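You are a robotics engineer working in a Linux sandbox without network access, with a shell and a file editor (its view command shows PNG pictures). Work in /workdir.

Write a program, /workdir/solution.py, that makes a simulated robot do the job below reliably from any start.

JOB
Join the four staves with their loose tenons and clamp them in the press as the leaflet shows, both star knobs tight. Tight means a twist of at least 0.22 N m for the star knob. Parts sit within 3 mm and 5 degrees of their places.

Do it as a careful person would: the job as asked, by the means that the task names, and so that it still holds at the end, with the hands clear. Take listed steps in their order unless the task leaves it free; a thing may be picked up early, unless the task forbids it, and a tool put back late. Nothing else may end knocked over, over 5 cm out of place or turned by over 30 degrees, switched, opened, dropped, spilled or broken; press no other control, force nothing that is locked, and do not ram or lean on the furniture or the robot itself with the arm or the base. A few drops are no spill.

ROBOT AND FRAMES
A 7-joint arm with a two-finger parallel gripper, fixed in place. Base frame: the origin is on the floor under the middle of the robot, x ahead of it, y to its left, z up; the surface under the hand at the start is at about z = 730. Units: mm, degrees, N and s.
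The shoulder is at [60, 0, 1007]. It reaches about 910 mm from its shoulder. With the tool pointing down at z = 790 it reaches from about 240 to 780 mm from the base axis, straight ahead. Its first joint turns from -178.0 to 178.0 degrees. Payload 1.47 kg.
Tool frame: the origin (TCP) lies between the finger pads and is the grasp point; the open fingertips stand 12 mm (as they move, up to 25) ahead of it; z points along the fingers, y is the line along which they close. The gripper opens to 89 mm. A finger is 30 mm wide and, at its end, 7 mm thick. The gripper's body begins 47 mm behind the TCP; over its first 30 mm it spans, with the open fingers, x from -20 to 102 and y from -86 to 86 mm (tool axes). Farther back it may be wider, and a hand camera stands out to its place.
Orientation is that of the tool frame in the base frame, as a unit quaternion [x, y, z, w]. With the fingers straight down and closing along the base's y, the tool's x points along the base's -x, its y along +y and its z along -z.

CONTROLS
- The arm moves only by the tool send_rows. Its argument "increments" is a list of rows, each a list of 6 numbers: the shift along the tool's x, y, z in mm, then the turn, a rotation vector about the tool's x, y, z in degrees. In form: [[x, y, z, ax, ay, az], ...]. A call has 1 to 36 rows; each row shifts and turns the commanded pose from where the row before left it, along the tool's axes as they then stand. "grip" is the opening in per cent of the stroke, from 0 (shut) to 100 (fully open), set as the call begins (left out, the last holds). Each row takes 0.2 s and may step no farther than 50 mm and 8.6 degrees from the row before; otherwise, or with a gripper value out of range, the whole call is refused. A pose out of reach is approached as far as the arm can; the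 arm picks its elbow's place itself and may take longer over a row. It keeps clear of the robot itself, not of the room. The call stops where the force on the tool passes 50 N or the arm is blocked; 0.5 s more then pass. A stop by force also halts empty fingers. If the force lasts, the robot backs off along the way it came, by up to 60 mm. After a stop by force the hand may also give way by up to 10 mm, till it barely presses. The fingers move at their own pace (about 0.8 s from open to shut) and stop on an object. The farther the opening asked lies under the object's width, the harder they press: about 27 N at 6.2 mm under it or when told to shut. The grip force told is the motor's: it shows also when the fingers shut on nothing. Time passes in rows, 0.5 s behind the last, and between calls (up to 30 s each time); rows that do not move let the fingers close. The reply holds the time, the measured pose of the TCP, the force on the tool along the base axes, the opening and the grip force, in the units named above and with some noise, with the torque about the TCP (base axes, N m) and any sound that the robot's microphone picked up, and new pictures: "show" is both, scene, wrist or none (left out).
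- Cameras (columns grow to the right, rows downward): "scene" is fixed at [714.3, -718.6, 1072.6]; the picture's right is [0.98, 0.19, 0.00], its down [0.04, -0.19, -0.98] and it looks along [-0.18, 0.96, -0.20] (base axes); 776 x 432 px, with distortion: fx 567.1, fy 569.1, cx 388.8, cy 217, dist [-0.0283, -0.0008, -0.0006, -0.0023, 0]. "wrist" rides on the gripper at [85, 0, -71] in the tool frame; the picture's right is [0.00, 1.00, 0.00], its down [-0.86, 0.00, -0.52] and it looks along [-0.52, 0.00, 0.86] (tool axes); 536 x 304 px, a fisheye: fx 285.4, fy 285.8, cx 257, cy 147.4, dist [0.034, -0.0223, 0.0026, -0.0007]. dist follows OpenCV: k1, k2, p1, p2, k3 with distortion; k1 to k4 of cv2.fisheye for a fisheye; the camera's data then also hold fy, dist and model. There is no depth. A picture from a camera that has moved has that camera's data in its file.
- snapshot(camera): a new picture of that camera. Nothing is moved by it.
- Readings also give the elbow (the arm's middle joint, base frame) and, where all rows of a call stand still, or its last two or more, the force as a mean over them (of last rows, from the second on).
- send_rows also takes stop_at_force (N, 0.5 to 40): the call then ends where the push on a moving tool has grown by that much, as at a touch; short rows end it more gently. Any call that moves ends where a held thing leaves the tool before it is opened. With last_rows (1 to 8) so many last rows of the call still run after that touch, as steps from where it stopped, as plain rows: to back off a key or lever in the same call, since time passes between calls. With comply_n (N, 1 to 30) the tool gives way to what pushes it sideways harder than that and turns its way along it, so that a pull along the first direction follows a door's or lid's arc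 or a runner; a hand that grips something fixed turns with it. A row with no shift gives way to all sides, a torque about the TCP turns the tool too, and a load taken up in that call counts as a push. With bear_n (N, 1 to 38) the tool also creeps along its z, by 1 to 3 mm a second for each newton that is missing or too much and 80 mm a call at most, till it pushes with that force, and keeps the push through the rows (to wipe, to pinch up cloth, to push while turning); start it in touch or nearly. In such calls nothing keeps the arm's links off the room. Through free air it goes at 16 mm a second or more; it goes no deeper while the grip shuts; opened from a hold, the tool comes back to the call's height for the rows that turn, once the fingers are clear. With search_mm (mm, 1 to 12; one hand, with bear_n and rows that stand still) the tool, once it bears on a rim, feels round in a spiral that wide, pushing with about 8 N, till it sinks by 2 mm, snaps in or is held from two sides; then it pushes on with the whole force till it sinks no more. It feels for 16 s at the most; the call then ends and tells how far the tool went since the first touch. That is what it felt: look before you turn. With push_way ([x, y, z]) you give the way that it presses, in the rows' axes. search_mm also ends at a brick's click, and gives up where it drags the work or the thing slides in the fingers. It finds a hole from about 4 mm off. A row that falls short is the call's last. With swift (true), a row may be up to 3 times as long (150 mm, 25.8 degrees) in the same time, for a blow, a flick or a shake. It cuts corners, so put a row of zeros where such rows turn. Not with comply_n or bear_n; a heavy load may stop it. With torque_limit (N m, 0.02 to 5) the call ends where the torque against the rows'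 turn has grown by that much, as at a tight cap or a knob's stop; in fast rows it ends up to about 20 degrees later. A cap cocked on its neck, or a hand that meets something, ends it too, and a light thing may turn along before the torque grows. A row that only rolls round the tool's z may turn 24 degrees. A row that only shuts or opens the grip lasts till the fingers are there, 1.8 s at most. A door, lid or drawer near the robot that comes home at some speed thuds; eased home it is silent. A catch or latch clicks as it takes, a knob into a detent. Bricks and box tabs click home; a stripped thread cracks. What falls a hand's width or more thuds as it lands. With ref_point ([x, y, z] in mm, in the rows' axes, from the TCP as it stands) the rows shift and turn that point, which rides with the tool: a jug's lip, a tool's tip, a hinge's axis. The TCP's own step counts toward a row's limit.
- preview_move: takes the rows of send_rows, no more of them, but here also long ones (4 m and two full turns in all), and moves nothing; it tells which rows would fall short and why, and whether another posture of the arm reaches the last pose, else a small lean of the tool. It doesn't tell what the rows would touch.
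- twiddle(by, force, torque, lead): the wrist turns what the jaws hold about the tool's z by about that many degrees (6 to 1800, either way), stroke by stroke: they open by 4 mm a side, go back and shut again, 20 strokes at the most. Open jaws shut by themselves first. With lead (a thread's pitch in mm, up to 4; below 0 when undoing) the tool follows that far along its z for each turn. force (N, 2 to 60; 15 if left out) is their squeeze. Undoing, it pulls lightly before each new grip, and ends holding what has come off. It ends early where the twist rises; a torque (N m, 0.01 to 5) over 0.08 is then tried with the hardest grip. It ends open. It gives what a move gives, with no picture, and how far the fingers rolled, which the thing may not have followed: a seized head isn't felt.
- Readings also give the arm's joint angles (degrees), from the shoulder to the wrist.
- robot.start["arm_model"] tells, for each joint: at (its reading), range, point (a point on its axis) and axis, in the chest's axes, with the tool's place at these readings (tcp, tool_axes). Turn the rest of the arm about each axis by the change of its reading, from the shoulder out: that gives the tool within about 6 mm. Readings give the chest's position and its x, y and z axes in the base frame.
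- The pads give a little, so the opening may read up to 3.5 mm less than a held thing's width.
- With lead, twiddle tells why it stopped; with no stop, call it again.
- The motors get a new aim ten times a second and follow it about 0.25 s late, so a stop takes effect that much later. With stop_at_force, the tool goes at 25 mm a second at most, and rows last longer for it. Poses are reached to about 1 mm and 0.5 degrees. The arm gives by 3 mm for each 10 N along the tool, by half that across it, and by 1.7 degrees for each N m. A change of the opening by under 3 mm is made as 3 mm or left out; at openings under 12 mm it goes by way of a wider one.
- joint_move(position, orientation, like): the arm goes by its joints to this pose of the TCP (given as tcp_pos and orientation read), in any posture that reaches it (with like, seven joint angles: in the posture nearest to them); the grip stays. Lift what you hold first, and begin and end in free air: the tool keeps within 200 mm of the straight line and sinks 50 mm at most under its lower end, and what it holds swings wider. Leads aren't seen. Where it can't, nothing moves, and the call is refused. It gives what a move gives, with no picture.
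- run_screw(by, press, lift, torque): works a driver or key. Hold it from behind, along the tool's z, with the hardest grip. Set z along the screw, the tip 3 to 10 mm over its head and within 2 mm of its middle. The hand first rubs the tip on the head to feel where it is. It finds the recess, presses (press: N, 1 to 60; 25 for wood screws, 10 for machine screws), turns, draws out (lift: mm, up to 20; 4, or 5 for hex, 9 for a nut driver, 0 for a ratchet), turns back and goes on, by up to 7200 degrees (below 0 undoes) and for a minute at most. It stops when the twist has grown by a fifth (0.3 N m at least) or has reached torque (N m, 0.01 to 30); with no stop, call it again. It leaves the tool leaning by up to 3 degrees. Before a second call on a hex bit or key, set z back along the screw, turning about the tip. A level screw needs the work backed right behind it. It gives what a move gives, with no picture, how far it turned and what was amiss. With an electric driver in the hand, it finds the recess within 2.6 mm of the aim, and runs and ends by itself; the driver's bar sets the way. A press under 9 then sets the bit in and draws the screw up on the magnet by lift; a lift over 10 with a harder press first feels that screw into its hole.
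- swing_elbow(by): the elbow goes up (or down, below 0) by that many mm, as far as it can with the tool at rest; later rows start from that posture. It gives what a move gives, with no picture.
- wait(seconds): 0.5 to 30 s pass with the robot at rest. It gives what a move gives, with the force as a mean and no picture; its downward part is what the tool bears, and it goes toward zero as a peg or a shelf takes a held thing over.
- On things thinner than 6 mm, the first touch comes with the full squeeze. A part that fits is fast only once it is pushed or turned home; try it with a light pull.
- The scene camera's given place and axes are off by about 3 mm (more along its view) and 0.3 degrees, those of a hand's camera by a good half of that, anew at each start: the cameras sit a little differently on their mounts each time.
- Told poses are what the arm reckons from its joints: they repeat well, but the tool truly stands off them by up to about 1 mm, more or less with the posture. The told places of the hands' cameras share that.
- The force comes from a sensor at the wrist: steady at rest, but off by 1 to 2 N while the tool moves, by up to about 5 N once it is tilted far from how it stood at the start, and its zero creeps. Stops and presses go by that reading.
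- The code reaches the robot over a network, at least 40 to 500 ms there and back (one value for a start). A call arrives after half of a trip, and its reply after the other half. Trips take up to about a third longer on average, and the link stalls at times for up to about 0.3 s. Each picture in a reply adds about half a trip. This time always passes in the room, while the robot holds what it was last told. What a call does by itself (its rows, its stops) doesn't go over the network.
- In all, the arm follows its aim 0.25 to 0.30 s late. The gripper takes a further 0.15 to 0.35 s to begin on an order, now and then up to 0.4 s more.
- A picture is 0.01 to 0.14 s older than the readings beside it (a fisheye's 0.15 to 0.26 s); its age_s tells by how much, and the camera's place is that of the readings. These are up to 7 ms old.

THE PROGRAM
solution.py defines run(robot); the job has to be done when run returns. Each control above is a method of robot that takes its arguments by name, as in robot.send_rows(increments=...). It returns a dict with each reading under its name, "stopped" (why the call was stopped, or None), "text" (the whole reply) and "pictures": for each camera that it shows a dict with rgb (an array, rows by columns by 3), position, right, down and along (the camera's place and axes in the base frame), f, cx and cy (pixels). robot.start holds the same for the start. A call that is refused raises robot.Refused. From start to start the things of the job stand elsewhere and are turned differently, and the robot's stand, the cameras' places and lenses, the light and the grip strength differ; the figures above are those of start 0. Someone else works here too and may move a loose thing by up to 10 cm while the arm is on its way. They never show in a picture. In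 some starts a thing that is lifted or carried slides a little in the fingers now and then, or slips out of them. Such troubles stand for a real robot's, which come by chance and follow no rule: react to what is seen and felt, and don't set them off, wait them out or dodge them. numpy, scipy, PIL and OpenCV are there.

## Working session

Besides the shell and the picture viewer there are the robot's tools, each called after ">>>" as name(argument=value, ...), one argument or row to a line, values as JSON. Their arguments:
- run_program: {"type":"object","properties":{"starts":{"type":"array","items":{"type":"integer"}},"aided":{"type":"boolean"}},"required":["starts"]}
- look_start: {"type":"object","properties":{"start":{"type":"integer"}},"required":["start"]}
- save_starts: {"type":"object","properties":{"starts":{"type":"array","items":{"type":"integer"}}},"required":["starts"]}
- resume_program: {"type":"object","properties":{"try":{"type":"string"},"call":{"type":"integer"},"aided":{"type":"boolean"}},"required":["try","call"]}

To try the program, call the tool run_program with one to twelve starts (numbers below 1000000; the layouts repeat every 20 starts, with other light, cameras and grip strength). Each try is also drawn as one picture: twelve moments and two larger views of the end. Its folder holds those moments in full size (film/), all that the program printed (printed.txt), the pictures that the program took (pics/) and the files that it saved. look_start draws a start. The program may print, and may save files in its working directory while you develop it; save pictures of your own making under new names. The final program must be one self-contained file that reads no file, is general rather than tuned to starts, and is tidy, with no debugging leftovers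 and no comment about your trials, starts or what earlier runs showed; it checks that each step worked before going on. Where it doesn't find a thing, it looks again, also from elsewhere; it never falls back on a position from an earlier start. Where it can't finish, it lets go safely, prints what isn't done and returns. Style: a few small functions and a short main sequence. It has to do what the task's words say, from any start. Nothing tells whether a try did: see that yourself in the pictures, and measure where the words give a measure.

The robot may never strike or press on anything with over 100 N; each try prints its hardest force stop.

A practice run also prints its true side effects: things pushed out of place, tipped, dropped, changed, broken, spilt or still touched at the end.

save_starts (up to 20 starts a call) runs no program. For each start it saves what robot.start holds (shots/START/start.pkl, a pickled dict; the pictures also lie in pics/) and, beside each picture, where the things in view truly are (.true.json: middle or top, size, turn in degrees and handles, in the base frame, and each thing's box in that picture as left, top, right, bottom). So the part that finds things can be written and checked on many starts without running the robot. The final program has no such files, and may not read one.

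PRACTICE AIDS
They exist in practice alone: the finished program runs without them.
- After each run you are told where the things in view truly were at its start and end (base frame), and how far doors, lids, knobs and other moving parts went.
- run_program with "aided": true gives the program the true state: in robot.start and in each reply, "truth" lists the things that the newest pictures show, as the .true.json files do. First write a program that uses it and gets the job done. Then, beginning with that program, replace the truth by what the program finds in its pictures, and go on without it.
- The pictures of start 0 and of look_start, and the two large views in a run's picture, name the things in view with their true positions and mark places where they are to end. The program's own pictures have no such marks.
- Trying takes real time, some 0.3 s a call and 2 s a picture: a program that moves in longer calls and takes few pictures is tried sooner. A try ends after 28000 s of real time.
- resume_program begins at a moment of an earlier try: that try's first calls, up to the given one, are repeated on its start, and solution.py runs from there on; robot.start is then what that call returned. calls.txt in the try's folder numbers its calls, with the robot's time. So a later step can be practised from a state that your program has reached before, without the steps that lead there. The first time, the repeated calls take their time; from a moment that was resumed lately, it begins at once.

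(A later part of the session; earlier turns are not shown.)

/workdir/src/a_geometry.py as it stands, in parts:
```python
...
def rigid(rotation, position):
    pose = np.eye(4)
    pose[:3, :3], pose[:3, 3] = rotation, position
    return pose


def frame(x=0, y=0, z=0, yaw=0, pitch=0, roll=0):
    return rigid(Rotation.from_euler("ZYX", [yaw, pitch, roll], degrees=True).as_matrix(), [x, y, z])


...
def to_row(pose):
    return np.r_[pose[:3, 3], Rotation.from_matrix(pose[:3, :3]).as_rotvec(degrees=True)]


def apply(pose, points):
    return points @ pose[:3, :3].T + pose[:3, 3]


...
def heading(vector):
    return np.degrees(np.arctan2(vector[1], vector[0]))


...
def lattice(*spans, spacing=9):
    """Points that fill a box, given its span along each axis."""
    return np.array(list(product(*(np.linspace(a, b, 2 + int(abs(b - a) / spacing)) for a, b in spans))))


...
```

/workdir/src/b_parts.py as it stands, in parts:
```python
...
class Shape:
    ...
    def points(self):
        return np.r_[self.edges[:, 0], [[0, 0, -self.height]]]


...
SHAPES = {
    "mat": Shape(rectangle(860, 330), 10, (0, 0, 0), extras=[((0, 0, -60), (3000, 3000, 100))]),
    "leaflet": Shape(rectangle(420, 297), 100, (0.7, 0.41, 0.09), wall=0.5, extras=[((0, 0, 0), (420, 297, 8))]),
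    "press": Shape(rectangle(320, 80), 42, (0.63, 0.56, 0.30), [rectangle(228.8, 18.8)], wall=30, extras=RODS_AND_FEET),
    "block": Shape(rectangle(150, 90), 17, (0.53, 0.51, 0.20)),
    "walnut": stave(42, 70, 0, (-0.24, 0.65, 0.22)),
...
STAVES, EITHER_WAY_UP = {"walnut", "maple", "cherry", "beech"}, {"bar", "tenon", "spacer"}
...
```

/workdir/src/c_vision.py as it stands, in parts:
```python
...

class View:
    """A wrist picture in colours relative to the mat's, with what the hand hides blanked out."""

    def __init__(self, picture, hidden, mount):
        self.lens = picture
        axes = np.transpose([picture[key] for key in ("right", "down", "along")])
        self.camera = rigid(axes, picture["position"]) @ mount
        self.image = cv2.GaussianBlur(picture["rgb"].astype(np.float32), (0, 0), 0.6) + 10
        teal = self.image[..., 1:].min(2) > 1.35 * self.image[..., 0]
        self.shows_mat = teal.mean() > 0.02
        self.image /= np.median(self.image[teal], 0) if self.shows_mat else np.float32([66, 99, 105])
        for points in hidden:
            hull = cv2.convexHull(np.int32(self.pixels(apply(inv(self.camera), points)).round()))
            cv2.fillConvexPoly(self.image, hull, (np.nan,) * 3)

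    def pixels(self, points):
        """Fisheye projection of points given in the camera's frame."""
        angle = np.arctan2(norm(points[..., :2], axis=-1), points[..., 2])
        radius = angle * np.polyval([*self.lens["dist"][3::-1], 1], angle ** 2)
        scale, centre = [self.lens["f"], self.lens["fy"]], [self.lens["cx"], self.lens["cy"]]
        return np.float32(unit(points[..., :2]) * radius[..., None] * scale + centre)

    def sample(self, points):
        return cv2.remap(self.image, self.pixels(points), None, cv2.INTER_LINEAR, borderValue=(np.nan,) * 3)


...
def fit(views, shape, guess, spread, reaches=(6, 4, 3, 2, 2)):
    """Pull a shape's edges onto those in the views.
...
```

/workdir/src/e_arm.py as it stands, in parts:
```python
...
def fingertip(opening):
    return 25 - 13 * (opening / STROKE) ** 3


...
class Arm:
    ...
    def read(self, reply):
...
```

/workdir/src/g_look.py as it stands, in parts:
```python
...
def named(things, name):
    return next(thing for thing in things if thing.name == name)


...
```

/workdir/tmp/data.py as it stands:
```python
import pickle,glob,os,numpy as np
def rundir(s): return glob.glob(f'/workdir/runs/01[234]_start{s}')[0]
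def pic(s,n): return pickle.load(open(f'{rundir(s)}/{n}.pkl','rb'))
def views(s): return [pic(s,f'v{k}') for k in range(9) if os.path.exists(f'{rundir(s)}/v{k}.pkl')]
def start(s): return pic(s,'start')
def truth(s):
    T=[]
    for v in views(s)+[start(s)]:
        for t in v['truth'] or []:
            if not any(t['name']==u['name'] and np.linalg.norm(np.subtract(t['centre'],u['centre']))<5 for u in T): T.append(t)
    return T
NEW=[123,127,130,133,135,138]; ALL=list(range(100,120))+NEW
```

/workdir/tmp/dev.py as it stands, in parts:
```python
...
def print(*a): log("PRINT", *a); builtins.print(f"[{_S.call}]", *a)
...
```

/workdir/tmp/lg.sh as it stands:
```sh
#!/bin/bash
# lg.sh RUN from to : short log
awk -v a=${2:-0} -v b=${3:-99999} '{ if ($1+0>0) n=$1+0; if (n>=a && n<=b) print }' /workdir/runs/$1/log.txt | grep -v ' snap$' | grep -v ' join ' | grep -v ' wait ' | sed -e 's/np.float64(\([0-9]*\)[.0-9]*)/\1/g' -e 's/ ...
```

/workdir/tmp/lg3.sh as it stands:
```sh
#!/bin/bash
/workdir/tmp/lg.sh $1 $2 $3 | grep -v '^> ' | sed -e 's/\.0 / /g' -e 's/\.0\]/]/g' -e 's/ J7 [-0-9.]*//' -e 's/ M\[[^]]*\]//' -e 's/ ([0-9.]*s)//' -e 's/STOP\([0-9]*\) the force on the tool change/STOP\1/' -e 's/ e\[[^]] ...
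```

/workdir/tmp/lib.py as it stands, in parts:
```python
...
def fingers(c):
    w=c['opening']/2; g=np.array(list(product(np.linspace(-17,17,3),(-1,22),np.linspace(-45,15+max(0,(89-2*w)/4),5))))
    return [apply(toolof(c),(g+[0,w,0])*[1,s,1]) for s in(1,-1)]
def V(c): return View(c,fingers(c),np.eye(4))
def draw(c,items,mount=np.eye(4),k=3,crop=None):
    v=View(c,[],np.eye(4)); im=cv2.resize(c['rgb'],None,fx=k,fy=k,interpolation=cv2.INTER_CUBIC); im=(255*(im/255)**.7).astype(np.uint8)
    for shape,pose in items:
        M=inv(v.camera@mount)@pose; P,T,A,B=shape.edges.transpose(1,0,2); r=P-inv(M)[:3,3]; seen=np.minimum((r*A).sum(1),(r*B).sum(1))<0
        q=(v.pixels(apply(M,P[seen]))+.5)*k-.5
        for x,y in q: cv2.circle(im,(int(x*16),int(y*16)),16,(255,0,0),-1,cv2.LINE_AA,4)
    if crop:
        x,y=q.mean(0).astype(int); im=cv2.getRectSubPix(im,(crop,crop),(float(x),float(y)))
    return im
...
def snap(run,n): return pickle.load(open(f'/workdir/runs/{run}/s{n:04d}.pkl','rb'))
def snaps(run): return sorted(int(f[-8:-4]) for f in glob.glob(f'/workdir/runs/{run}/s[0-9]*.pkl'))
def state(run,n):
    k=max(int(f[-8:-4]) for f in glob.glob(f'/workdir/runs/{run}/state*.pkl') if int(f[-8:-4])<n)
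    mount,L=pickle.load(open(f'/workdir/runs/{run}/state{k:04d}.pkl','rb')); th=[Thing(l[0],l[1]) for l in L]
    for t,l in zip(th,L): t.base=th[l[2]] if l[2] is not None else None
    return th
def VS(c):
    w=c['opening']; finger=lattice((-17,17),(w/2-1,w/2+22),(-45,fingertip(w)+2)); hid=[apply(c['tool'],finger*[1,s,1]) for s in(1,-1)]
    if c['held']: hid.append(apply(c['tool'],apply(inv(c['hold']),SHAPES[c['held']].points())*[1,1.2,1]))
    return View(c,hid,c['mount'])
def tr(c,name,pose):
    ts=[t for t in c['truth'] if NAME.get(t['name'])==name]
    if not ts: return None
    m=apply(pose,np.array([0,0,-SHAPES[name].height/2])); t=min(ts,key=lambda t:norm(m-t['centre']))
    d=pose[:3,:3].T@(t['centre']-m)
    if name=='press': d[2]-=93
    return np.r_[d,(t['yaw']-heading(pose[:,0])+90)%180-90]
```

```bash
cd /workdir; tmp/lg3.sh 016_start200 70 165 | grep -vE 'send[0-9]* (g[0-9]* )?t' | head -40; echo; grep -E '====|PRINT' runs/016_start215/log.txt | tail -12 | cut -c1-80;  tmp/lg3.sh 016_start205 480 505 | head -16; tmp/lg3.sh 016_start200 556 572
```

```text
 71 send17 {stop_at_force: 8} t138 [505.8 279.2 819.8] F[-0.4 -0.5 0.7] op17.9 STOP16
 72 send3 {bear_n: 12 search_mm: 4} t156 [503.3 281.5 817.5] F[-10.7 -3.3 16.4] op17.9 
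 73 send3 {bear_n: 12 search_mm: 4} t172 [497.5 282.2 817.1] F[-4.8 -5.1 11.9] op18.2 
 75 send4 {stop_at_force: 8} t175 [497.5 282.2 815.9] F[0.7 1.2 0.6] op18.2 STOP3
refit: press met 0.60 [505. 279.3 781.4] y-45.1 t0 moved [0.1 -0.7 -0. 0. ] T[505 279 854] y-45 t0 d[0.2 -0.2 93.6]
refit: walnut met 0.31 [504.2 279.4 811.4] y-44.4 t0 moved [-0.6 -0.5 0. 0.7] T[499 285 798] y135 t3 d[-7.7 0.3 7.6]
PRINT the walnut does not sit in its place
refit: press met 0.61 [504.9 280. 781.4] y-44.9 t0 moved [-0.6 0.4 0. 0.1] T[505 279 854] y-45 t0 d[0.8 -0.6 93.6]
refit: press met 0.61 [504.8 279.6 781.4] y-44.9 t0 moved [0.2 -0.3 0. 0. ] T[505 279 854] y-45 t0 d[0.6 -0.3 93.6]
refit: walnut met 0.43 [500.7 283.7 811.4] y-44.8 t0 moved [-5.8 -0. 0. 0.2] T[499 285 798] y135 t3 d[-2.1 -0.2 7.6]
refit: walnut met 0.30 [503.8 280.5 811.4] y-44.7 t0 moved [-1.6 -0.7 0. 0.4] T[499 285 798] y135 t3 d[-6.5 -0.2 7.6]
find: walnut met 0.32 [625.2 155.6 821.1] y-45.9 t10.1 T[499 285 798] y135 t3 d[-174.3 -3. -32.3]
find: walnut met 0.48 [501.1 284.4 823.4] y-44.8 t0 T[499 285 798] y135 t3 d[-1.9 -1.1 -4.4]
find: walnut met 0.54 [500.6 284.5 823.4] y-44.7 t0 T[499 285 798] y135 t3 d[-1.5 -0.8 -4.4]
find: walnut met 0.58 [500.2 284.3 823.4] y-44.8 t0 T[499 285 798] y135 t3 d[-1.3 -0.4 -4.4]
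darkness_of_holes: 0.00
easiest_grasp: cost 0 face [0. 0. 1.] lean 0 at [-0. 0. 2.9] open 40
refit: walnut met 0.53 [500.6 284. 823.4] y-44.8 t0 moved [0.5 0.1 0. -0. ] T[499 285 798] y135 t3 d[-1.8 -0.5 -4.4]
 144 send10 {stop_at_force: 8} t297 [500.7 283.9 826.7] F[-0.2 -0.4 0.3] op39.7 
 150 snap walnut T[363 238 1042] y135 t3 d[-0.8 0.7 -4.8]
refit: press met 0.89 [505. 279.4 781.4] y-44.9 t0 moved [0.3 0. 0. 0. ] T[505 279 854] y-45 t0 d[0.3 -0.3 93.6]
 153 send18 {stop_at_force: 8} t313 [504.3 280 832.5] F[-0.9 -0.7 1.4] op17.9 STOP14
 154 send3 {bear_n: 12 search_mm: 4} t318 [505.4 278.1 826.7] F[0 -0.6 0.5] op17.9 STOP3 it sank and bears again or 
 155 send3 {bear_n: 12 search_mm: 4} t325 [506.6 277.8 820.5] F[-1.1 -0.6 1.6] op17.9 STOP3 it sank and bears again or 
 156 send3 {bear_n: 12 search_mm: 6} t342 [505.2 278.7 820.7] F[0.3 0.8 7.7] op17.9 
 158 send5 {stop_at_force: 8} t345 [505.1 278.5 820.7] F[2.3 1.2 0.4] op17.9 STOP4
PRINT the walnut did not go in
 163 send18 {stop_at_force: 5} t357 [661.6 -101.6 790.5] F[-0.1 0.1 0.6] op17.9 STOP17

==== tighten (Step(part='knob', x=138, z=201),) @call 597
PRINT the knob is not where it was seen
PRINT the knob is not where it was seen
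PRINT the knob is not where it was seen
PRINT the knob is not where it was seen
PRINT the knob is not where it was seen
PRINT the knob is not where it was seen
PRINT the hand was held up on its way
PRINT the knob is not where it was seen
PRINT not done: tighten knob
PRINT not done: tighten knob
PRINT not done: tighten knob
 480 send6 t1015 [460 44.5 1072.3] F[0 -0.4 -0.3] op32.4 
refit: press met 0.27 [458.2 42.1 782.1] y-90.9 t0 moved [1.8 1.6 0. -1.4] T[455 41 854] y-90 t0 d[1.2 -3.2 92.9]
refit: beech met 0.65 [457.9 43.1 920.1] y-90 t0 moved [0.7 1.4 0. -0.4] T[457 42 901] y-90 t0 d[1.1 -0.9 -0.1]
==== assemble (Step(part=bar x=0 z=160),) @call 480
refit: bar met 0.74 [293.9 -7.4 762.1] y-78.3 t0 moved [-0.1 -0.1 -0. 0.1] T[293 -8 751] y102 t0 d[0.4 -1. -0.1]
easiest_grasp: cost 0 face [0. 0. 1.] lean 0 at [-0. 0. 7.4] open 54
 488 send6 g60 t1025 [293.6 -7 859.5] F[-0.2 -0.4 0.2] op54.3 
refit: bar met 0.90 [294.2 -7.7 762.1] y-78.4 t0 moved [0.4 0.3 0. -0.1] T[293 -8 751] y102 t0 d[0. -1.3 -0.1]
 491 send3 t1028 [294.3 -7.5 809.9] F[-0.2 -0.2 -0.3] op54.3 
 492 send10 {stop_at_force: 8} t1030 [294.5 -7.6 783.8] F[-0.9 -0.6 2.1] op54.3 STOP9
PRINT the fingers were held up over the bar
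 493 send9 t1032 [296.1 -7.3 1050] F[-0.2 -0.6 0.1] op54.3 
 494 send2 t1034 [294.9 -7.5 1050] F[-0.3 0.1 -0.1] op54.3 
refit: bar met 0.16 [300.5 -6.6 762.1] y-77.3 t0 moved [0.1 6.4 -0. 1.1] T[342 -35 751] y102 t0 d[36.9 34.2 -0.1]
find: bar met 0.83 [343.2 -34.5 762.1] y-78.4 t0 T[342 -35 751] y102 t0 d[0.2 -1.3 -0.1]
easiest_grasp: cost 3.1 face [0. 0. 1.] lean 0 at [40. 0. 7.4] open 54
 556 send14 {stop_at_force: 8} t1000 [409.2 376.6 990.7] F[-1.1 -1.5 6] op37.1 
 557 send1 g57 t1002 [409.2 376.6 990.7] F[0.1 0.1 0.7] op51.2 
 558 send4 t1003 [408.9 376.7 1080.3] F[0.3 -0.2 0.8] op51.2 
refit: press met 0.53 [505.9 279.9 781.4] y-44.9 t0 moved [-0.3 0. -0. -0.1] T[505 279 854] y-45 t0 d[-0. -1.2 93.6]
refit: knob met 0.58 [407.1 377.2 982.4] y-45.2 t0 moved [-0.6 -0.6 -0. -0.9] T[407 376 971] y135 t0 d[0.8 -1. 0.1]
==== assemble (Step(part=knob x=138 z=201),) @call 560
find: knob met 0.73 [899. 182.3 752.4] y-51.6 t0 T[899 182 741] y128 t0 d[0.2 -0.2 0.1]
easiest_grasp: cost 13.8 face [0. 0. 1.] lean 55 at [9.1 0. 11.1] open 59
 568 send6 g66 t1022 [888.8 180.3 849] F[-0.6 0.1 0.3] op59.2 STOP6 the arm was blocked (hand on
PRINT the hand was held up on its way
 569 send6 t1024 [887.6 180.2 1053.5] F[-0.3 0.2 0.5] op59.2 stops so far: 1
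 570 send2 t1025 [889.6 180.7 1050.6] F[-0.4 0.3 0.4] op59.2 stops so far: 1
```

```bash
cd /workdir; cp -r src tmp/src_016; grep -h 'arm was blocked' runs/016_*/log.txt | grep -o 'arm was blocked ([^)]*)' | sort | uniq -c
python - <<'E'
import re
p='/workdir/src/c_vision.py'; s=open(p).read()
old=s[s.index('class View:'):s.index('    def pixels(self')]
new='''class View:
    """A wrist picture in colours relative to the mat's, and the pose of the camera that took it."""

    def __init__(self, picture, camera):
        self.lens, self.camera = picture, camera
        self.image = cv2.GaussianBlur(picture["rgb"].astype(np.float32), (0, 0), 0.6) + 10
        teal = self.image[..., 1:].min(2) > 1.35 * self.image[..., 0]
        self.shows_mat = teal.mean() > 0.02
        self.image /= np.median(self.image[teal], 0) if self.shows_mat else np.float32([66, 99, 105])

    def hide(self, points):
        """Blank out what lies behind a solid with these points."""
        hull = cv2.convexHull(np.int32(self.pixels(apply(inv(self.camera), points)).round()))
        cv2.fillConvexPoly(self.image, hull, (np.nan,) * 3)

'''
open(p,'w').write(s.replace(old,new))
p='/workdir/tmp/lib.py'; s=open(p).read()
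s=s.replace("def V(c): return View(c,fingers(c),np.eye(4))","""def camof(c): return rigid(np.transpose([c[k] for k in('right','down','along')]),c['position'])
def OV(c,hid,mount):
    v=View(c,camof(c)@mount)
    for h in hid: v.hide(h)
    return v
def V(c): return OV(c,fingers(c),np.eye(4))""")
s=s.replace("v=View(c,[],np.eye(4)); im=","v=OV(c,[],np.eye(4)); im=").replace("M=inv(v.camera@mount)@pose","M=inv(v.camera@mount if norm(mount[:3,3])<20 else c['tool']@mount)@pose")
s=s[:s.index('def VS(c)')]+'''_RM={}
def runmount(run):
    if run not in _RM:
        ns=snaps(run); m=snap(run,ns[-1])['mount']
        if norm(m[:3,3])<20:
            P=named(state(run,130),'press').pose
            cs=[c for c in(snap(run,n) for n in ns if n<60) if norm(apply(inv(P),c['tool'][:3,3])[:2]*[1,6])<40]
            m0=inv(cs[0]['tool'])@camof(cs[0])
            m=m0@fit([VS(c,m0) for c in cs],SHAPES['press'],P,[5,5,2,.01,.01,2,3,3,3,.3,.3,.3],(8,6,4,3,2,2,2))[2]
        _RM[run]=m
    return _RM[run]
def VS(c,mount=None,load=True):
    w=c['opening']; finger=lattice((-17,17),(w/2-1,w/2+22),(-45,fingertip(w)+2)); hid=[apply(c['tool'],finger*[1,s,1]) for s in(1,-1)]
    if c['held'] and load: hid.append(apply(c['tool'],apply(inv(c['hold']),SHAPES[c['held']].points())*[1,1.2,1]))
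    v=View(c,c['tool']@(c['mount'] if mount is None else mount))
    for h in hid: v.hide(h)
    return v
'''+s[s.index('def tr(c,'):]
open(p,'w').write(s)
E
cd tmp; cat > h2.py <<'E'
from lib import *
def held_pose(view,shape,pose,jaws):
    spread=np.r_[[2,2,5]*(1-.85*jaws),.2+2*jaws]
    return max((fit([view],shape,pose@frame(z=z),spread,(8,5,3,2,2))[:2] for z in(0,-5,5)),key=score_of)
res={}
for run in sorted(glob.glob('/workdir/runs/016_*')):
    run=run.split('/')[-1]; m=runmount(run); out=[]
    for n in snaps(run):
        c=snap(run,n)
        if not c['held']: continue
        pose=c['tool']@inv(c['hold']); d=tr(c,c['held'],pose)
        if d is None or norm(d[:3])>12: continue
        met,p=held_pose(VS(c,m,False),SHAPES[c['held']],pose,np.abs(c['hold'][:3,1]))
        e=tr(c,c['held'],p); mv=to_row(inv(pose)@p)
        k='stave' if c['held'] in STAVES else c['held']
        res.setdefault(k,[]).append(np.r_[met,d[:3],e[:3],mv[3:]])
        if SHAPES[c['held']].long: out.append('%.2f/%.2f'%((inv(c['tool'])@p)[1,3],(heading((inv(c['tool'])@p)[:,0])+90)%180-90))
        if k!='tenon' and (abs(d[2])>2.2 or abs(e[2])>1.8): print('   ',run[-3:],n,c['held'],'met %.2f'%met,'before',d[:3],'after',e[:3],'turn',mv[3:])
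    print(run[-3:],*out[:8])
for k,a in res.items():
    a=np.array(a); print(k,len(a),'met min/mean %.2f %.2f'%(a[:,0].min(),a[:,0].mean()),'before',a[:,1:4].mean(0),a[:,1:4].std(0),'after',a[:,4:7].mean(0),a[:,4:7].std(0),'turn',a[:,7:].mean(0),a[:,7:].std(0))
E
python h2.py
```

```text
      2 arm was blocked (hand on something outside)
    200 150 walnut met 0.75 before [-0.76  0.7  -4.78] after [-1.66  0.89 -2.07] turn [-0.    0.79  0.09]
    200 358 cherry met 0.76 before [ 1.58 -0.11  0.95] after [ 0.31 -0.29 -1.97] turn [0.   0.28 0.09]
    200 469 bar met 0.45 before [ 0.48 -0.35  1.85] after [ 0.48 -0.23  2.45] turn [-0.    0.03  0.03]
    200 550 knob met 0.60 before [-0.82 -1.18  1.55] after [-1.   -1.32  2.03] turn [-1.01  0.47 -0.01]
    200 588 knob met 0.52 before [-0.3   0.48  0.18] after [-0.64  0.41  2.7 ] turn [-0.   -0.11 -0.  ]
    200 592 knob met 0.68 before [-0.05  0.3   0.85] after [-0.33  0.21  3.82] turn [-0.   -0.36  0.  ]
200 -0.07/-0.04 -0.18/-0.09 -0.16/-0.09 -0.29/-0.10 -0.18/-0.09 -0.17/-0.07 -0.12/-0.03
    201 74 walnut met 0.80 before [ 0.1  -0.23 -0.26] after [-0.67 -0.24 -2.22] turn [-0.   -0.62 -0.  ]
    201 414 spacer met 0.77 before [-0.5   0.13 -0.38] after [ 0.51  0.13 -1.96] turn [ 0.   -0.22 -0.  ]
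    201 470 knob met 0.65 before [-1.24 -0.16  4.53] after [-1.39 -0.2   0.42] turn [-0.    0.52  0.01]
    201 474 knob met 0.68 before [-1.01  0.22  5.24] after [-1.32  0.22  1.26] turn [-0.01  0.97  0.  ]
201 0.01/0.00 0.01/-0.00 -0.08/-0.04 -0.09/-0.03 0.01/0.05
    203 325 beech met 0.35 before [1.24 0.54 0.94] after [ 1.29  0.26 -4.14] turn [ 0.    0.12 -0.15]
203 -0.09/-0.08 0.05/-0.06 -0.03/-0.06 0.29/0.15 -0.08/-0.11
205 -0.10/-0.06 -0.18/-0.01 -0.14/-0.07 -0.14/-0.07 -0.15/-0.07 -0.12/-0.06 -0.06/-0.00 -0.06/-0.02
207 0.40/0.17 0.48/0.22 0.39/0.20 0.39/0.19 0.09/0.03
    210 331 beech met 0.48 before [-1.   0.  -7.1] after [-1.48 -0.12 -1.71] turn [ 0.   -1.32 -0.07]
210 0.10/0.05 0.02/0.13 0.11/0.09 0.12/0.07 0.08/0.06
    211 450 knob met 0.70 before [-1.4   0.08  1.35] after [-1.83  0.11  2.23] turn [-0.    1.03  0.  ]
    211 454 knob met 0.70 before [-1.41 -0.32  1.35] after [-1.78 -0.27  2.16] turn [-0.    1.11  0.01]
211 -0.18/-0.00 -0.19/-0.03 -0.15/-0.06 -0.07/-0.02 -0.04/0.03
    213 384 spacer met 0.78 before [-0.59  0.34 -0.57] after [ 0.73  0.31 -1.94] turn [-0.   -0.29  0.  ]
    213 388 spacer met 0.80 before [ 0.26  0.02 -0.77] after [ 1.51 -0.01 -2.09] turn [-0.   -0.38 -0.  ]
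213 -0.05/-0.04 0.02/-0.10 0.03/-0.00 -0.04/-0.05 -0.11/-0.05
    214 207 maple met 0.60 before [-3.76 -0.76  0.15] after [-1.38 -0.81  2.38] turn [-0.    1.41  0.01]
    214 514 knob met 0.69 before [-1.42 -0.16  5.96] after [-1.86 -0.3   1.57] turn [-0.01  0.91  0.  ]
    214 518 knob met 0.70 before [-1.73 -0.23  5.87] after [-2.48 -0.37  1.79] turn [0.   0.72 0.  ]
214 0.00/0.00 0.06/-0.01 0.00/-0.02 -0.03/-0.04 0.04/-0.11
    215 412 bar met 0.45 before [0.78 0.11 0.84] after [0.83 0.19 1.9 ] turn [-0.    0.27  0.01]
    215 493 knob met 0.68 before [-0.5   0.41  1.14] after [-1.48  0.44  2.22] turn [-0.    1.19  0.01]
    215 497 knob met 0.64 before [-1.21 -0.15  1.15] after [-2.15 -0.13  2.16] turn [-0.    1.12  0.01]
    215 542 knob met 0.71 before [-0.09  0.21  1.04] after [-1.33  0.21  2.02] turn [0.   1.26 0.01]
    215 546 knob met 0.71 before [-0.98  0.44  1.24] after [-2.43  0.41  2.41] turn [0.   1.05 0.  ]
215 0.04/0.04 0.12/0.07 -0.01/-0.01 -0.05/0.00 -0.08/-0.01
218 -0.29/-0.15 -0.29/-0.06 -0.14/-0.05 -0.23/-0.09 -0.14/0.02
219 -0.05/-0.00 -0.08/0.02 -0.06/-0.02 0.05/0.01 0.04/0.00 -0.00/-0.01
stave 57 met min/mean 0.35 0.70 before [-0.41 -0.06  0.25] [1.05 0.35 1.31] after [-0.27 -0.02 -0.46] [0.91 0.36 1.08] turn [-0.   -0.06  0.01] [0.   0.5  0.08]
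tenon 144 met min/mean 0.17 0.44 before [-0.45 -0.02  0.47] [1.05 0.3  0.84] after [-0.53 -0.02 -0.66] [1.2  0.3  2.26] turn [ 0.   -0.04  0.  ] [0.   0.33 0.  ]
bar 10 met min/mean 0.32 0.43 before [-0.44 -0.18  0.56] [1.17 0.48 0.64] after [-0.4  -0.19  0.77] [1.16 0.48 0.97] turn [0.   0.24 0.02] [0.   0.51 0.05]
spacer 28 met min/mean 0.62 0.75 before [-0.16  0.16  0.42] [0.6  0.51 0.61] after [ 0.17  0.2  -0.87] [0.48 0.49 0.7 ] turn [-0.03 -0.12  0.  ] [0.21 0.22 0.  ]
knob 24 met min/mean 0.52 0.66 before [-0.59 -0.07  1.58] [0.71 0.45 1.77] after [-1.31 -0.11  1.49] [0.66 0.44 0.9 ] turn [-0.09  0.81  0.  ] [0.28 0.46 0.  ]
```

```bash
cd /workdir && wc -l src/*.py
```

```text
   89 src/a_geometry.py
  120 src/b_parts.py
   90 src/c_vision.py
  193 src/d_find.py
  125 src/e_arm.py
  142 src/f_plan.py
  142 src/g_look.py
  201 src/h_work.py
 1102 total
```

```bash
cd /workdir && cat src/a_*.py src/b_*.py src/c_*.py
```

```text
"""Stack four staves with loose tenons in the panel press; clamp them with bar, spacers and knobs.

Poses are 4x4 matrices in the base frame (mm, degrees). A thing's own frame lies in the middle
of its top face, with x along its length and z up.
"""
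from contextlib import suppress
from copy import copy
from dataclasses import dataclass
from functools import cache
from itertools import product
from typing import NamedTuple

import cv2
import numpy as np
from numpy.linalg import inv, norm
from scipy.spatial.transform import Rotation


class Trouble(Exception):
    """A step did not work out."""


def expect(condition, complaint):
    if not condition:
        raise Trouble(complaint)


# ---------------------------------------------------------------- geometry

def rigid(rotation, position):
    pose = np.eye(4)
    pose[:3, :3], pose[:3, 3] = rotation, position
    return pose


def frame(x=0, y=0, z=0, yaw=0, pitch=0, roll=0):
    return rigid(Rotation.from_euler("ZYX", [yaw, pitch, roll], degrees=True).as_matrix(), [x, y, z])


def from_row(row):
    """The pose for a shift and a rotation vector."""
    return rigid(cv2.Rodrigues(np.radians(row[3:]))[0], row[:3])


def to_row(pose):
    return np.r_[pose[:3, 3], Rotation.from_matrix(pose[:3, :3]).as_rotvec(degrees=True)]


def apply(pose, points):
    return points @ pose[:3, :3].T + pose[:3, 3]


def raised(pose, height):
    return frame(z=height) @ pose


def apart(pose, other):
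    return norm((pose - other)[:3, 3])


def unit(vectors):
    return vectors / (norm(vectors, axis=-1, keepdims=True) + 1e-9)


def heading(vector):
    return np.degrees(np.arctan2(vector[1], vector[0]))


def tilt(pose):
    return np.degrees(np.arccos(np.clip(pose[2, 2], -1, 1)))


def lattice(*spans, spacing=9):
    """Points that fill a box, given its span along each axis."""
    return np.array(list(product(*(np.linspace(a, b, 2 + int(abs(b - a) / spacing)) for a, b in spans))))


def rectangle(length, width):
    return np.array([[1, -1], [1, 1], [-1, 1], [-1, -1]]) * [length / 2, width / 2]


def circle(diameter, sides=16, lobes=0):
    angle = np.arange(sides) * 2 * np.pi / sides
    return (diameter / 2 + lobes * np.cos(6 * angle))[:, None] * np.c_[np.cos(angle), np.sin(angle)]


def oblong(length, width):
    end = circle(width, 8)[[6, 7, 0, 1, 2]] + [(length - width) / 2, 0]
    return np.r_[end, -end]


# ---------------------------------------------------------------- the parts and the job

def prism_edges(outline, wall):
    """Samples on the edges of an upright prism: point, tangent and the normals of both faces."""
    up, samples = np.array([0, 0, 1.0]), []
    corners = np.c_[outline, np.zeros(len(outline))]
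    for before, corner, after in zip(np.roll(corners, 1, 0), corners, np.roll(corners, -1, 0)):
        along, count = unit(after - corner), max(1, int(norm(after - corner) ** 0.6))
        side, last_side = np.cross(along, up), np.cross(unit(corner - before), up)
        tops = corner + np.outer((np.arange(count) + 0.8) / (count + 0.6), after - corner)
        samples += [[top, along, up, side if wall else up] for top in tops]
        if wall:
            samples += [[top - wall * up, along, -up, side] for top in tops]
            samples += [[corner - share * wall * up, up, last_side, side] for share in (0.25, 0.5, 0.75)]
    return np.array(samples)


def moved_edges(pose, edges):
    return edges @ pose[:3, :3].T + np.r_[pose[None, :3, 3], np.zeros((3, 3))]


class Shape:
    """A prism with holes in its top and bottom faces.

    colour: log brightness, log red/green and log green/blue, all against those of the mat.
    wall: how much of the height shows as a side wall. bite: how far the fingers reach down it.
    extras: further solid boxes, as (middle, size).
    """

    def __init__(self, outline, height, colour, holes=(), holes_below=(), wall=None, bite=0, extras=()):
        self.outline, self.height, self.colour, self.bite = outline, height, np.float32(colour), bite
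        self.length, self.width = np.ptp(outline, axis=0)
        self.round, self.long = self.length < 1.2 * self.width, self.length > 200
        self.holes, self.holes_below, self.wall = holes, holes_below, wall or height
        self.edges = np.concatenate([prism_edges(outline, self.wall), *(prism_edges(hole, 0) for hole in holes),
                                     *(moved_edges(self.face(2), prism_edges(hole, 0)) for hole in holes_below)])
        self.boxes = [((0, 0, -height / 2), (self.length, self.width, height)), *extras]

    def face(self, quarter):
        """The frame of the top (0), the bottom (2) or a side (1, 3), with z pointing out of it."""
        return frame(z=-self.height / 2, roll=90 * quarter) @ frame(z=(self.height, self.width)[quarter % 2] / 2)

    def joined(self, *others):
        """This shape with others set on it, each given as (shape, pose)."""
        whole = copy(self)
        for shape, pose in others:
            whole.edges = np.r_[whole.edges, moved_edges(pose, shape.edges)]
            whole.boxes = whole.boxes + [(apply(pose, np.array(middle)), size) for middle, size in shape.boxes]
        return whole

    def points(self):
        return np.r_[self.edges[:, 0], [[0, 0, -self.height]]]


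def pair(outline, x):
    return [outline + [x, 0], outline - [x, 0]] if x else []


def stave(height, mortises_above, mortises_below, colour):
    mortise = oblong(20.6, 6.6)
    return Shape(rectangle(228, 18), height, colour, pair(mortise, mortises_above), pair(mortise, mortises_below), bite=22)


def star_knob(colour):
    star = Shape(circle(37, 36, lobes=2.4), 13, colour, [BORE], bite=15)
    knob = star.joined((Shape(circle(18, 12), 10, colour, (), [BORE]), frame(z=-13)))
    knob.height = 23
    return knob


ROD_X, ROD_HEIGHT, BORE = 138, 185, circle(9.4, 8)
RODS_AND_FEET = [((x, 0, ROD_HEIGHT / 2), (8, 8, ROD_HEIGHT)) for x in (-ROD_X, ROD_X)] + [((0, 0, -36), (280, 150, 12))]
SHAPES = {
    "mat": Shape(rectangle(860, 330), 10, (0, 0, 0), extras=[((0, 0, -60), (3000, 3000, 100))]),
    "leaflet": Shape(rectangle(420, 297), 100, (0.7, 0.41, 0.09), wall=0.5, extras=[((0, 0, 0), (420, 297, 8))]),
    "press": Shape(rectangle(320, 80), 42, (0.63, 0.56, 0.30), [rectangle(228.8, 18.8)], wall=30, extras=RODS_AND_FEET),
    "block": Shape(rectangle(150, 90), 17, (0.53, 0.51, 0.20)),
    "walnut": stave(42, 70, 0, (-0.24, 0.65, 0.22)),
    "maple": stave(34, 45, 70, (0.87, 0.43, 0.17)),
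    "cherry": stave(36, 80, 45, (0.06, 0.92, 0.40)),
    "beech": stave(38, 0, 80, (0.58, 0.60, 0.37)),
    "bar": Shape(rectangle(320, 32), 22, (0.35, 0.61, 0.45), *[pair(circle(10.6, 8), ROD_X)] * 2, bite=17),
    "tenon": Shape(oblong(20, 6), 30, (0.34, 0.60, 0.31), bite=12.5),
    "spacer": Shape(circle(24), 10, (0.74, 0.40, 0.07), [BORE], [BORE], bite=7.5),
    "knob": star_knob((-0.58, 0.37, 0.02)),
}
STAVES, EITHER_WAY_UP = {"walnut", "maple", "cherry", "beech"}, {"bar", "tenon", "spacer"}
SOCKETS = [frame(x, y, 18) for x in (-50, 0, 50) for y in (-24, 24)]


@dataclass(eq=False)
class Thing:
    """Something on the table; base is the thing that it sits in or on and moves with."""
    name: str
    pose: np.ndarray
    base: "Thing" = None

    @property
    def shape(self):
        return SHAPES[self.name]


class Step(NamedTuple):
    """A part's top goes to (x, 0, z) in the frame of the press."""
    part: str
    x: float
    z: float


JOB = [
    Step("walnut", 0, 30), Step("tenon", -70, 45), Step("tenon", 70, 45),
    Step("maple", 0, 64), Step("tenon", -45, 79), Step("tenon", 45, 79),
    Step("cherry", 0, 100), Step("tenon", -80, 115), Step("tenon", 80, 115),
    Step("beech", 0, 138),
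    Step("bar", 0, 160),
    Step("spacer", -ROD_X, 170), Step("spacer", ROD_X, 170),
    Step("knob", -ROD_X, 201), Step("knob", ROD_X, 201),
]


# ---------------------------------------------------------------- fitting shapes to pictures

class View:
    """A wrist picture in colours relative to the mat's, and the pose of the camera that took it."""

    def __init__(self, picture, camera):
        self.lens, self.camera = picture, camera
        self.image = cv2.GaussianBlur(picture["rgb"].astype(np.float32), (0, 0), 0.6) + 10
        teal = self.image[..., 1:].min(2) > 1.35 * self.image[..., 0]
        self.shows_mat = teal.mean() > 0.02
        self.image /= np.median(self.image[teal], 0) if self.shows_mat else np.float32([66, 99, 105])

    def hide(self, points):
        """Blank out what lies behind a solid with these points."""
        hull = cv2.convexHull(np.int32(self.pixels(apply(inv(self.camera), points)).round()))
        cv2.fillConvexPoly(self.image, hull, (np.nan,) * 3)

    def pixels(self, points):
        """Fisheye projection of points given in the camera's frame."""
        angle = np.arctan2(norm(points[..., :2], axis=-1), points[..., 2])
        radius = angle * np.polyval([*self.lens["dist"][3::-1], 1], angle ** 2)
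        scale, centre = [self.lens["f"], self.lens["fy"]], [self.lens["cx"], self.lens["cy"]]
        return np.float32(unit(points[..., :2]) * radius[..., None] * scale + centre)

    def sample(self, points):
        return cv2.remap(self.image, self.pixels(points), None, cv2.INTER_LINEAR, borderValue=(np.nan,) * 3)


def strongest_steps(colours, places, reach):
    """For rows of colours sampled at half-pixel places: where each row's edge is, and how clear (0 to 1)."""
    slope = norm(colours[:, 2:] - colours[:, :-2], axis=2)
    before, here, after, places = slope[:, :-2], slope[:, 1:-1], slope[:, 2:], places[2:-2]
    contrast = np.where((here >= before) & (here >= after), here / colours[:, 2:-2].mean(2), 0)
    best = np.arange(len(here)), (contrast / (contrast + 0.15) * np.exp(-0.7 * (places / reach) ** 2)).argmax(1)
    fraction = np.clip((after - before)[best] / ((2 * here - before - after)[best] + 1e-6), -1, 1)
    return places[best[1]] + fraction / 4, contrast[best] ** 2 / (contrast[best] ** 2 + 0.1 ** 2)


def unblocked(points, eye, boxes):
    """Which points are seen from the eye past all the boxes."""
    middles, sizes = np.array(boxes).transpose(1, 0, 2)[:, :, None]
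    ends = [(middles + side * (sizes / 2 - 1) - points) / (eye - points + 1e-9) for side in (-1, 1)]
    return np.all(np.maximum(np.minimum(*ends).max(2), 0) > np.maximum(*ends).min(2), axis=0)


def edge_offsets(view, shape, pose, reach):
    """Search across the visible edges of a thing, whose pose is given in the camera's frame.

    Returns for each sample the offset of the edge in pixels, its clarity, and how that offset
    answers to a small move of the thing (6 values) and of the camera (6 more).
    """
    points, tangents, *faces = shape.edges.transpose(1, 0, 2)
    rays = points - inv(pose)[:3, 3]
    facing = sum((rays * face).sum(1) < 0 for face in faces)
    shown = (facing == 1) | (facing == 2) & (np.abs(tangents[:, 2]) < 0.5)
    if len(shape.boxes) > 1:
        shown &= unblocked(points, inv(pose)[:3, 3], shape.boxes)
    points, across = points[shown], unit(np.cross(rays, tangents))[shown]
    pixel = norm(rays[shown], axis=1, keepdims=True) / view.lens["f"]
    places = np.arange(-reach - 1, reach + 1.1, 0.5)
    colours = view.sample(apply(pose, points[:, None] + (across * pixel)[:, None] * places[:, None]))
    seen = np.isfinite(colours).all((1, 2))
    turned = across @ pose[:3, :3].T
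    answer = np.c_[across, np.radians(np.cross(points, across)),
                   -turned, -np.radians(np.cross(apply(pose, points), turned))] / pixel
    return *strongest_steps(colours[seen], places, reach), answer[seen]


def fit(views, shape, guess, spread, reaches=(6, 4, 3, 2, 2)):
    """Pull a shape's edges onto those in the views.

    spread: how far the guess (6 values) and the camera's mount (6 more, if given) may be off.
    Returns the share of the edges that were met, along both level axes, the pose, and the mount's correction.
    """
    free, change, prior = len(spread), np.zeros(12), np.diag(1 / np.square(spread))
    for reach in reaches:
        pose, mount = guess @ from_row(change[:6]), from_row(change[6:])
        found = [edge_offsets(view, shape, inv(view.camera @ mount) @ pose, reach) for view in views]
        offset, clarity, answer = (np.concatenate(column) for column in zip(*found))
        answer, step = answer[:, :free], np.zeros(free)
        for width in reach * np.array([1, 0.5, 0.25, 0.2]):
            weighted = answer.T * clarity / (1 + ((offset - answer @ step) / width) ** 2) ** 2
            step = np.linalg.solve(weighted @ answer + prior, weighted @ offset - prior @ change[:free])
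        change[:free] += step
    met = clarity * np.exp(-(offset - answer @ step) ** 2)
    level = np.delete(unit(answer[:, :3]) ** 2, np.abs(guess[2, :3]).argmax(), 1)
    share = np.sqrt(np.prod((met @ level + met.sum() / (2 * len(met) + 10)) / (level.sum(0) + 1)))
    return share, guess @ from_row(change[:6]), from_row(change[6:])
```

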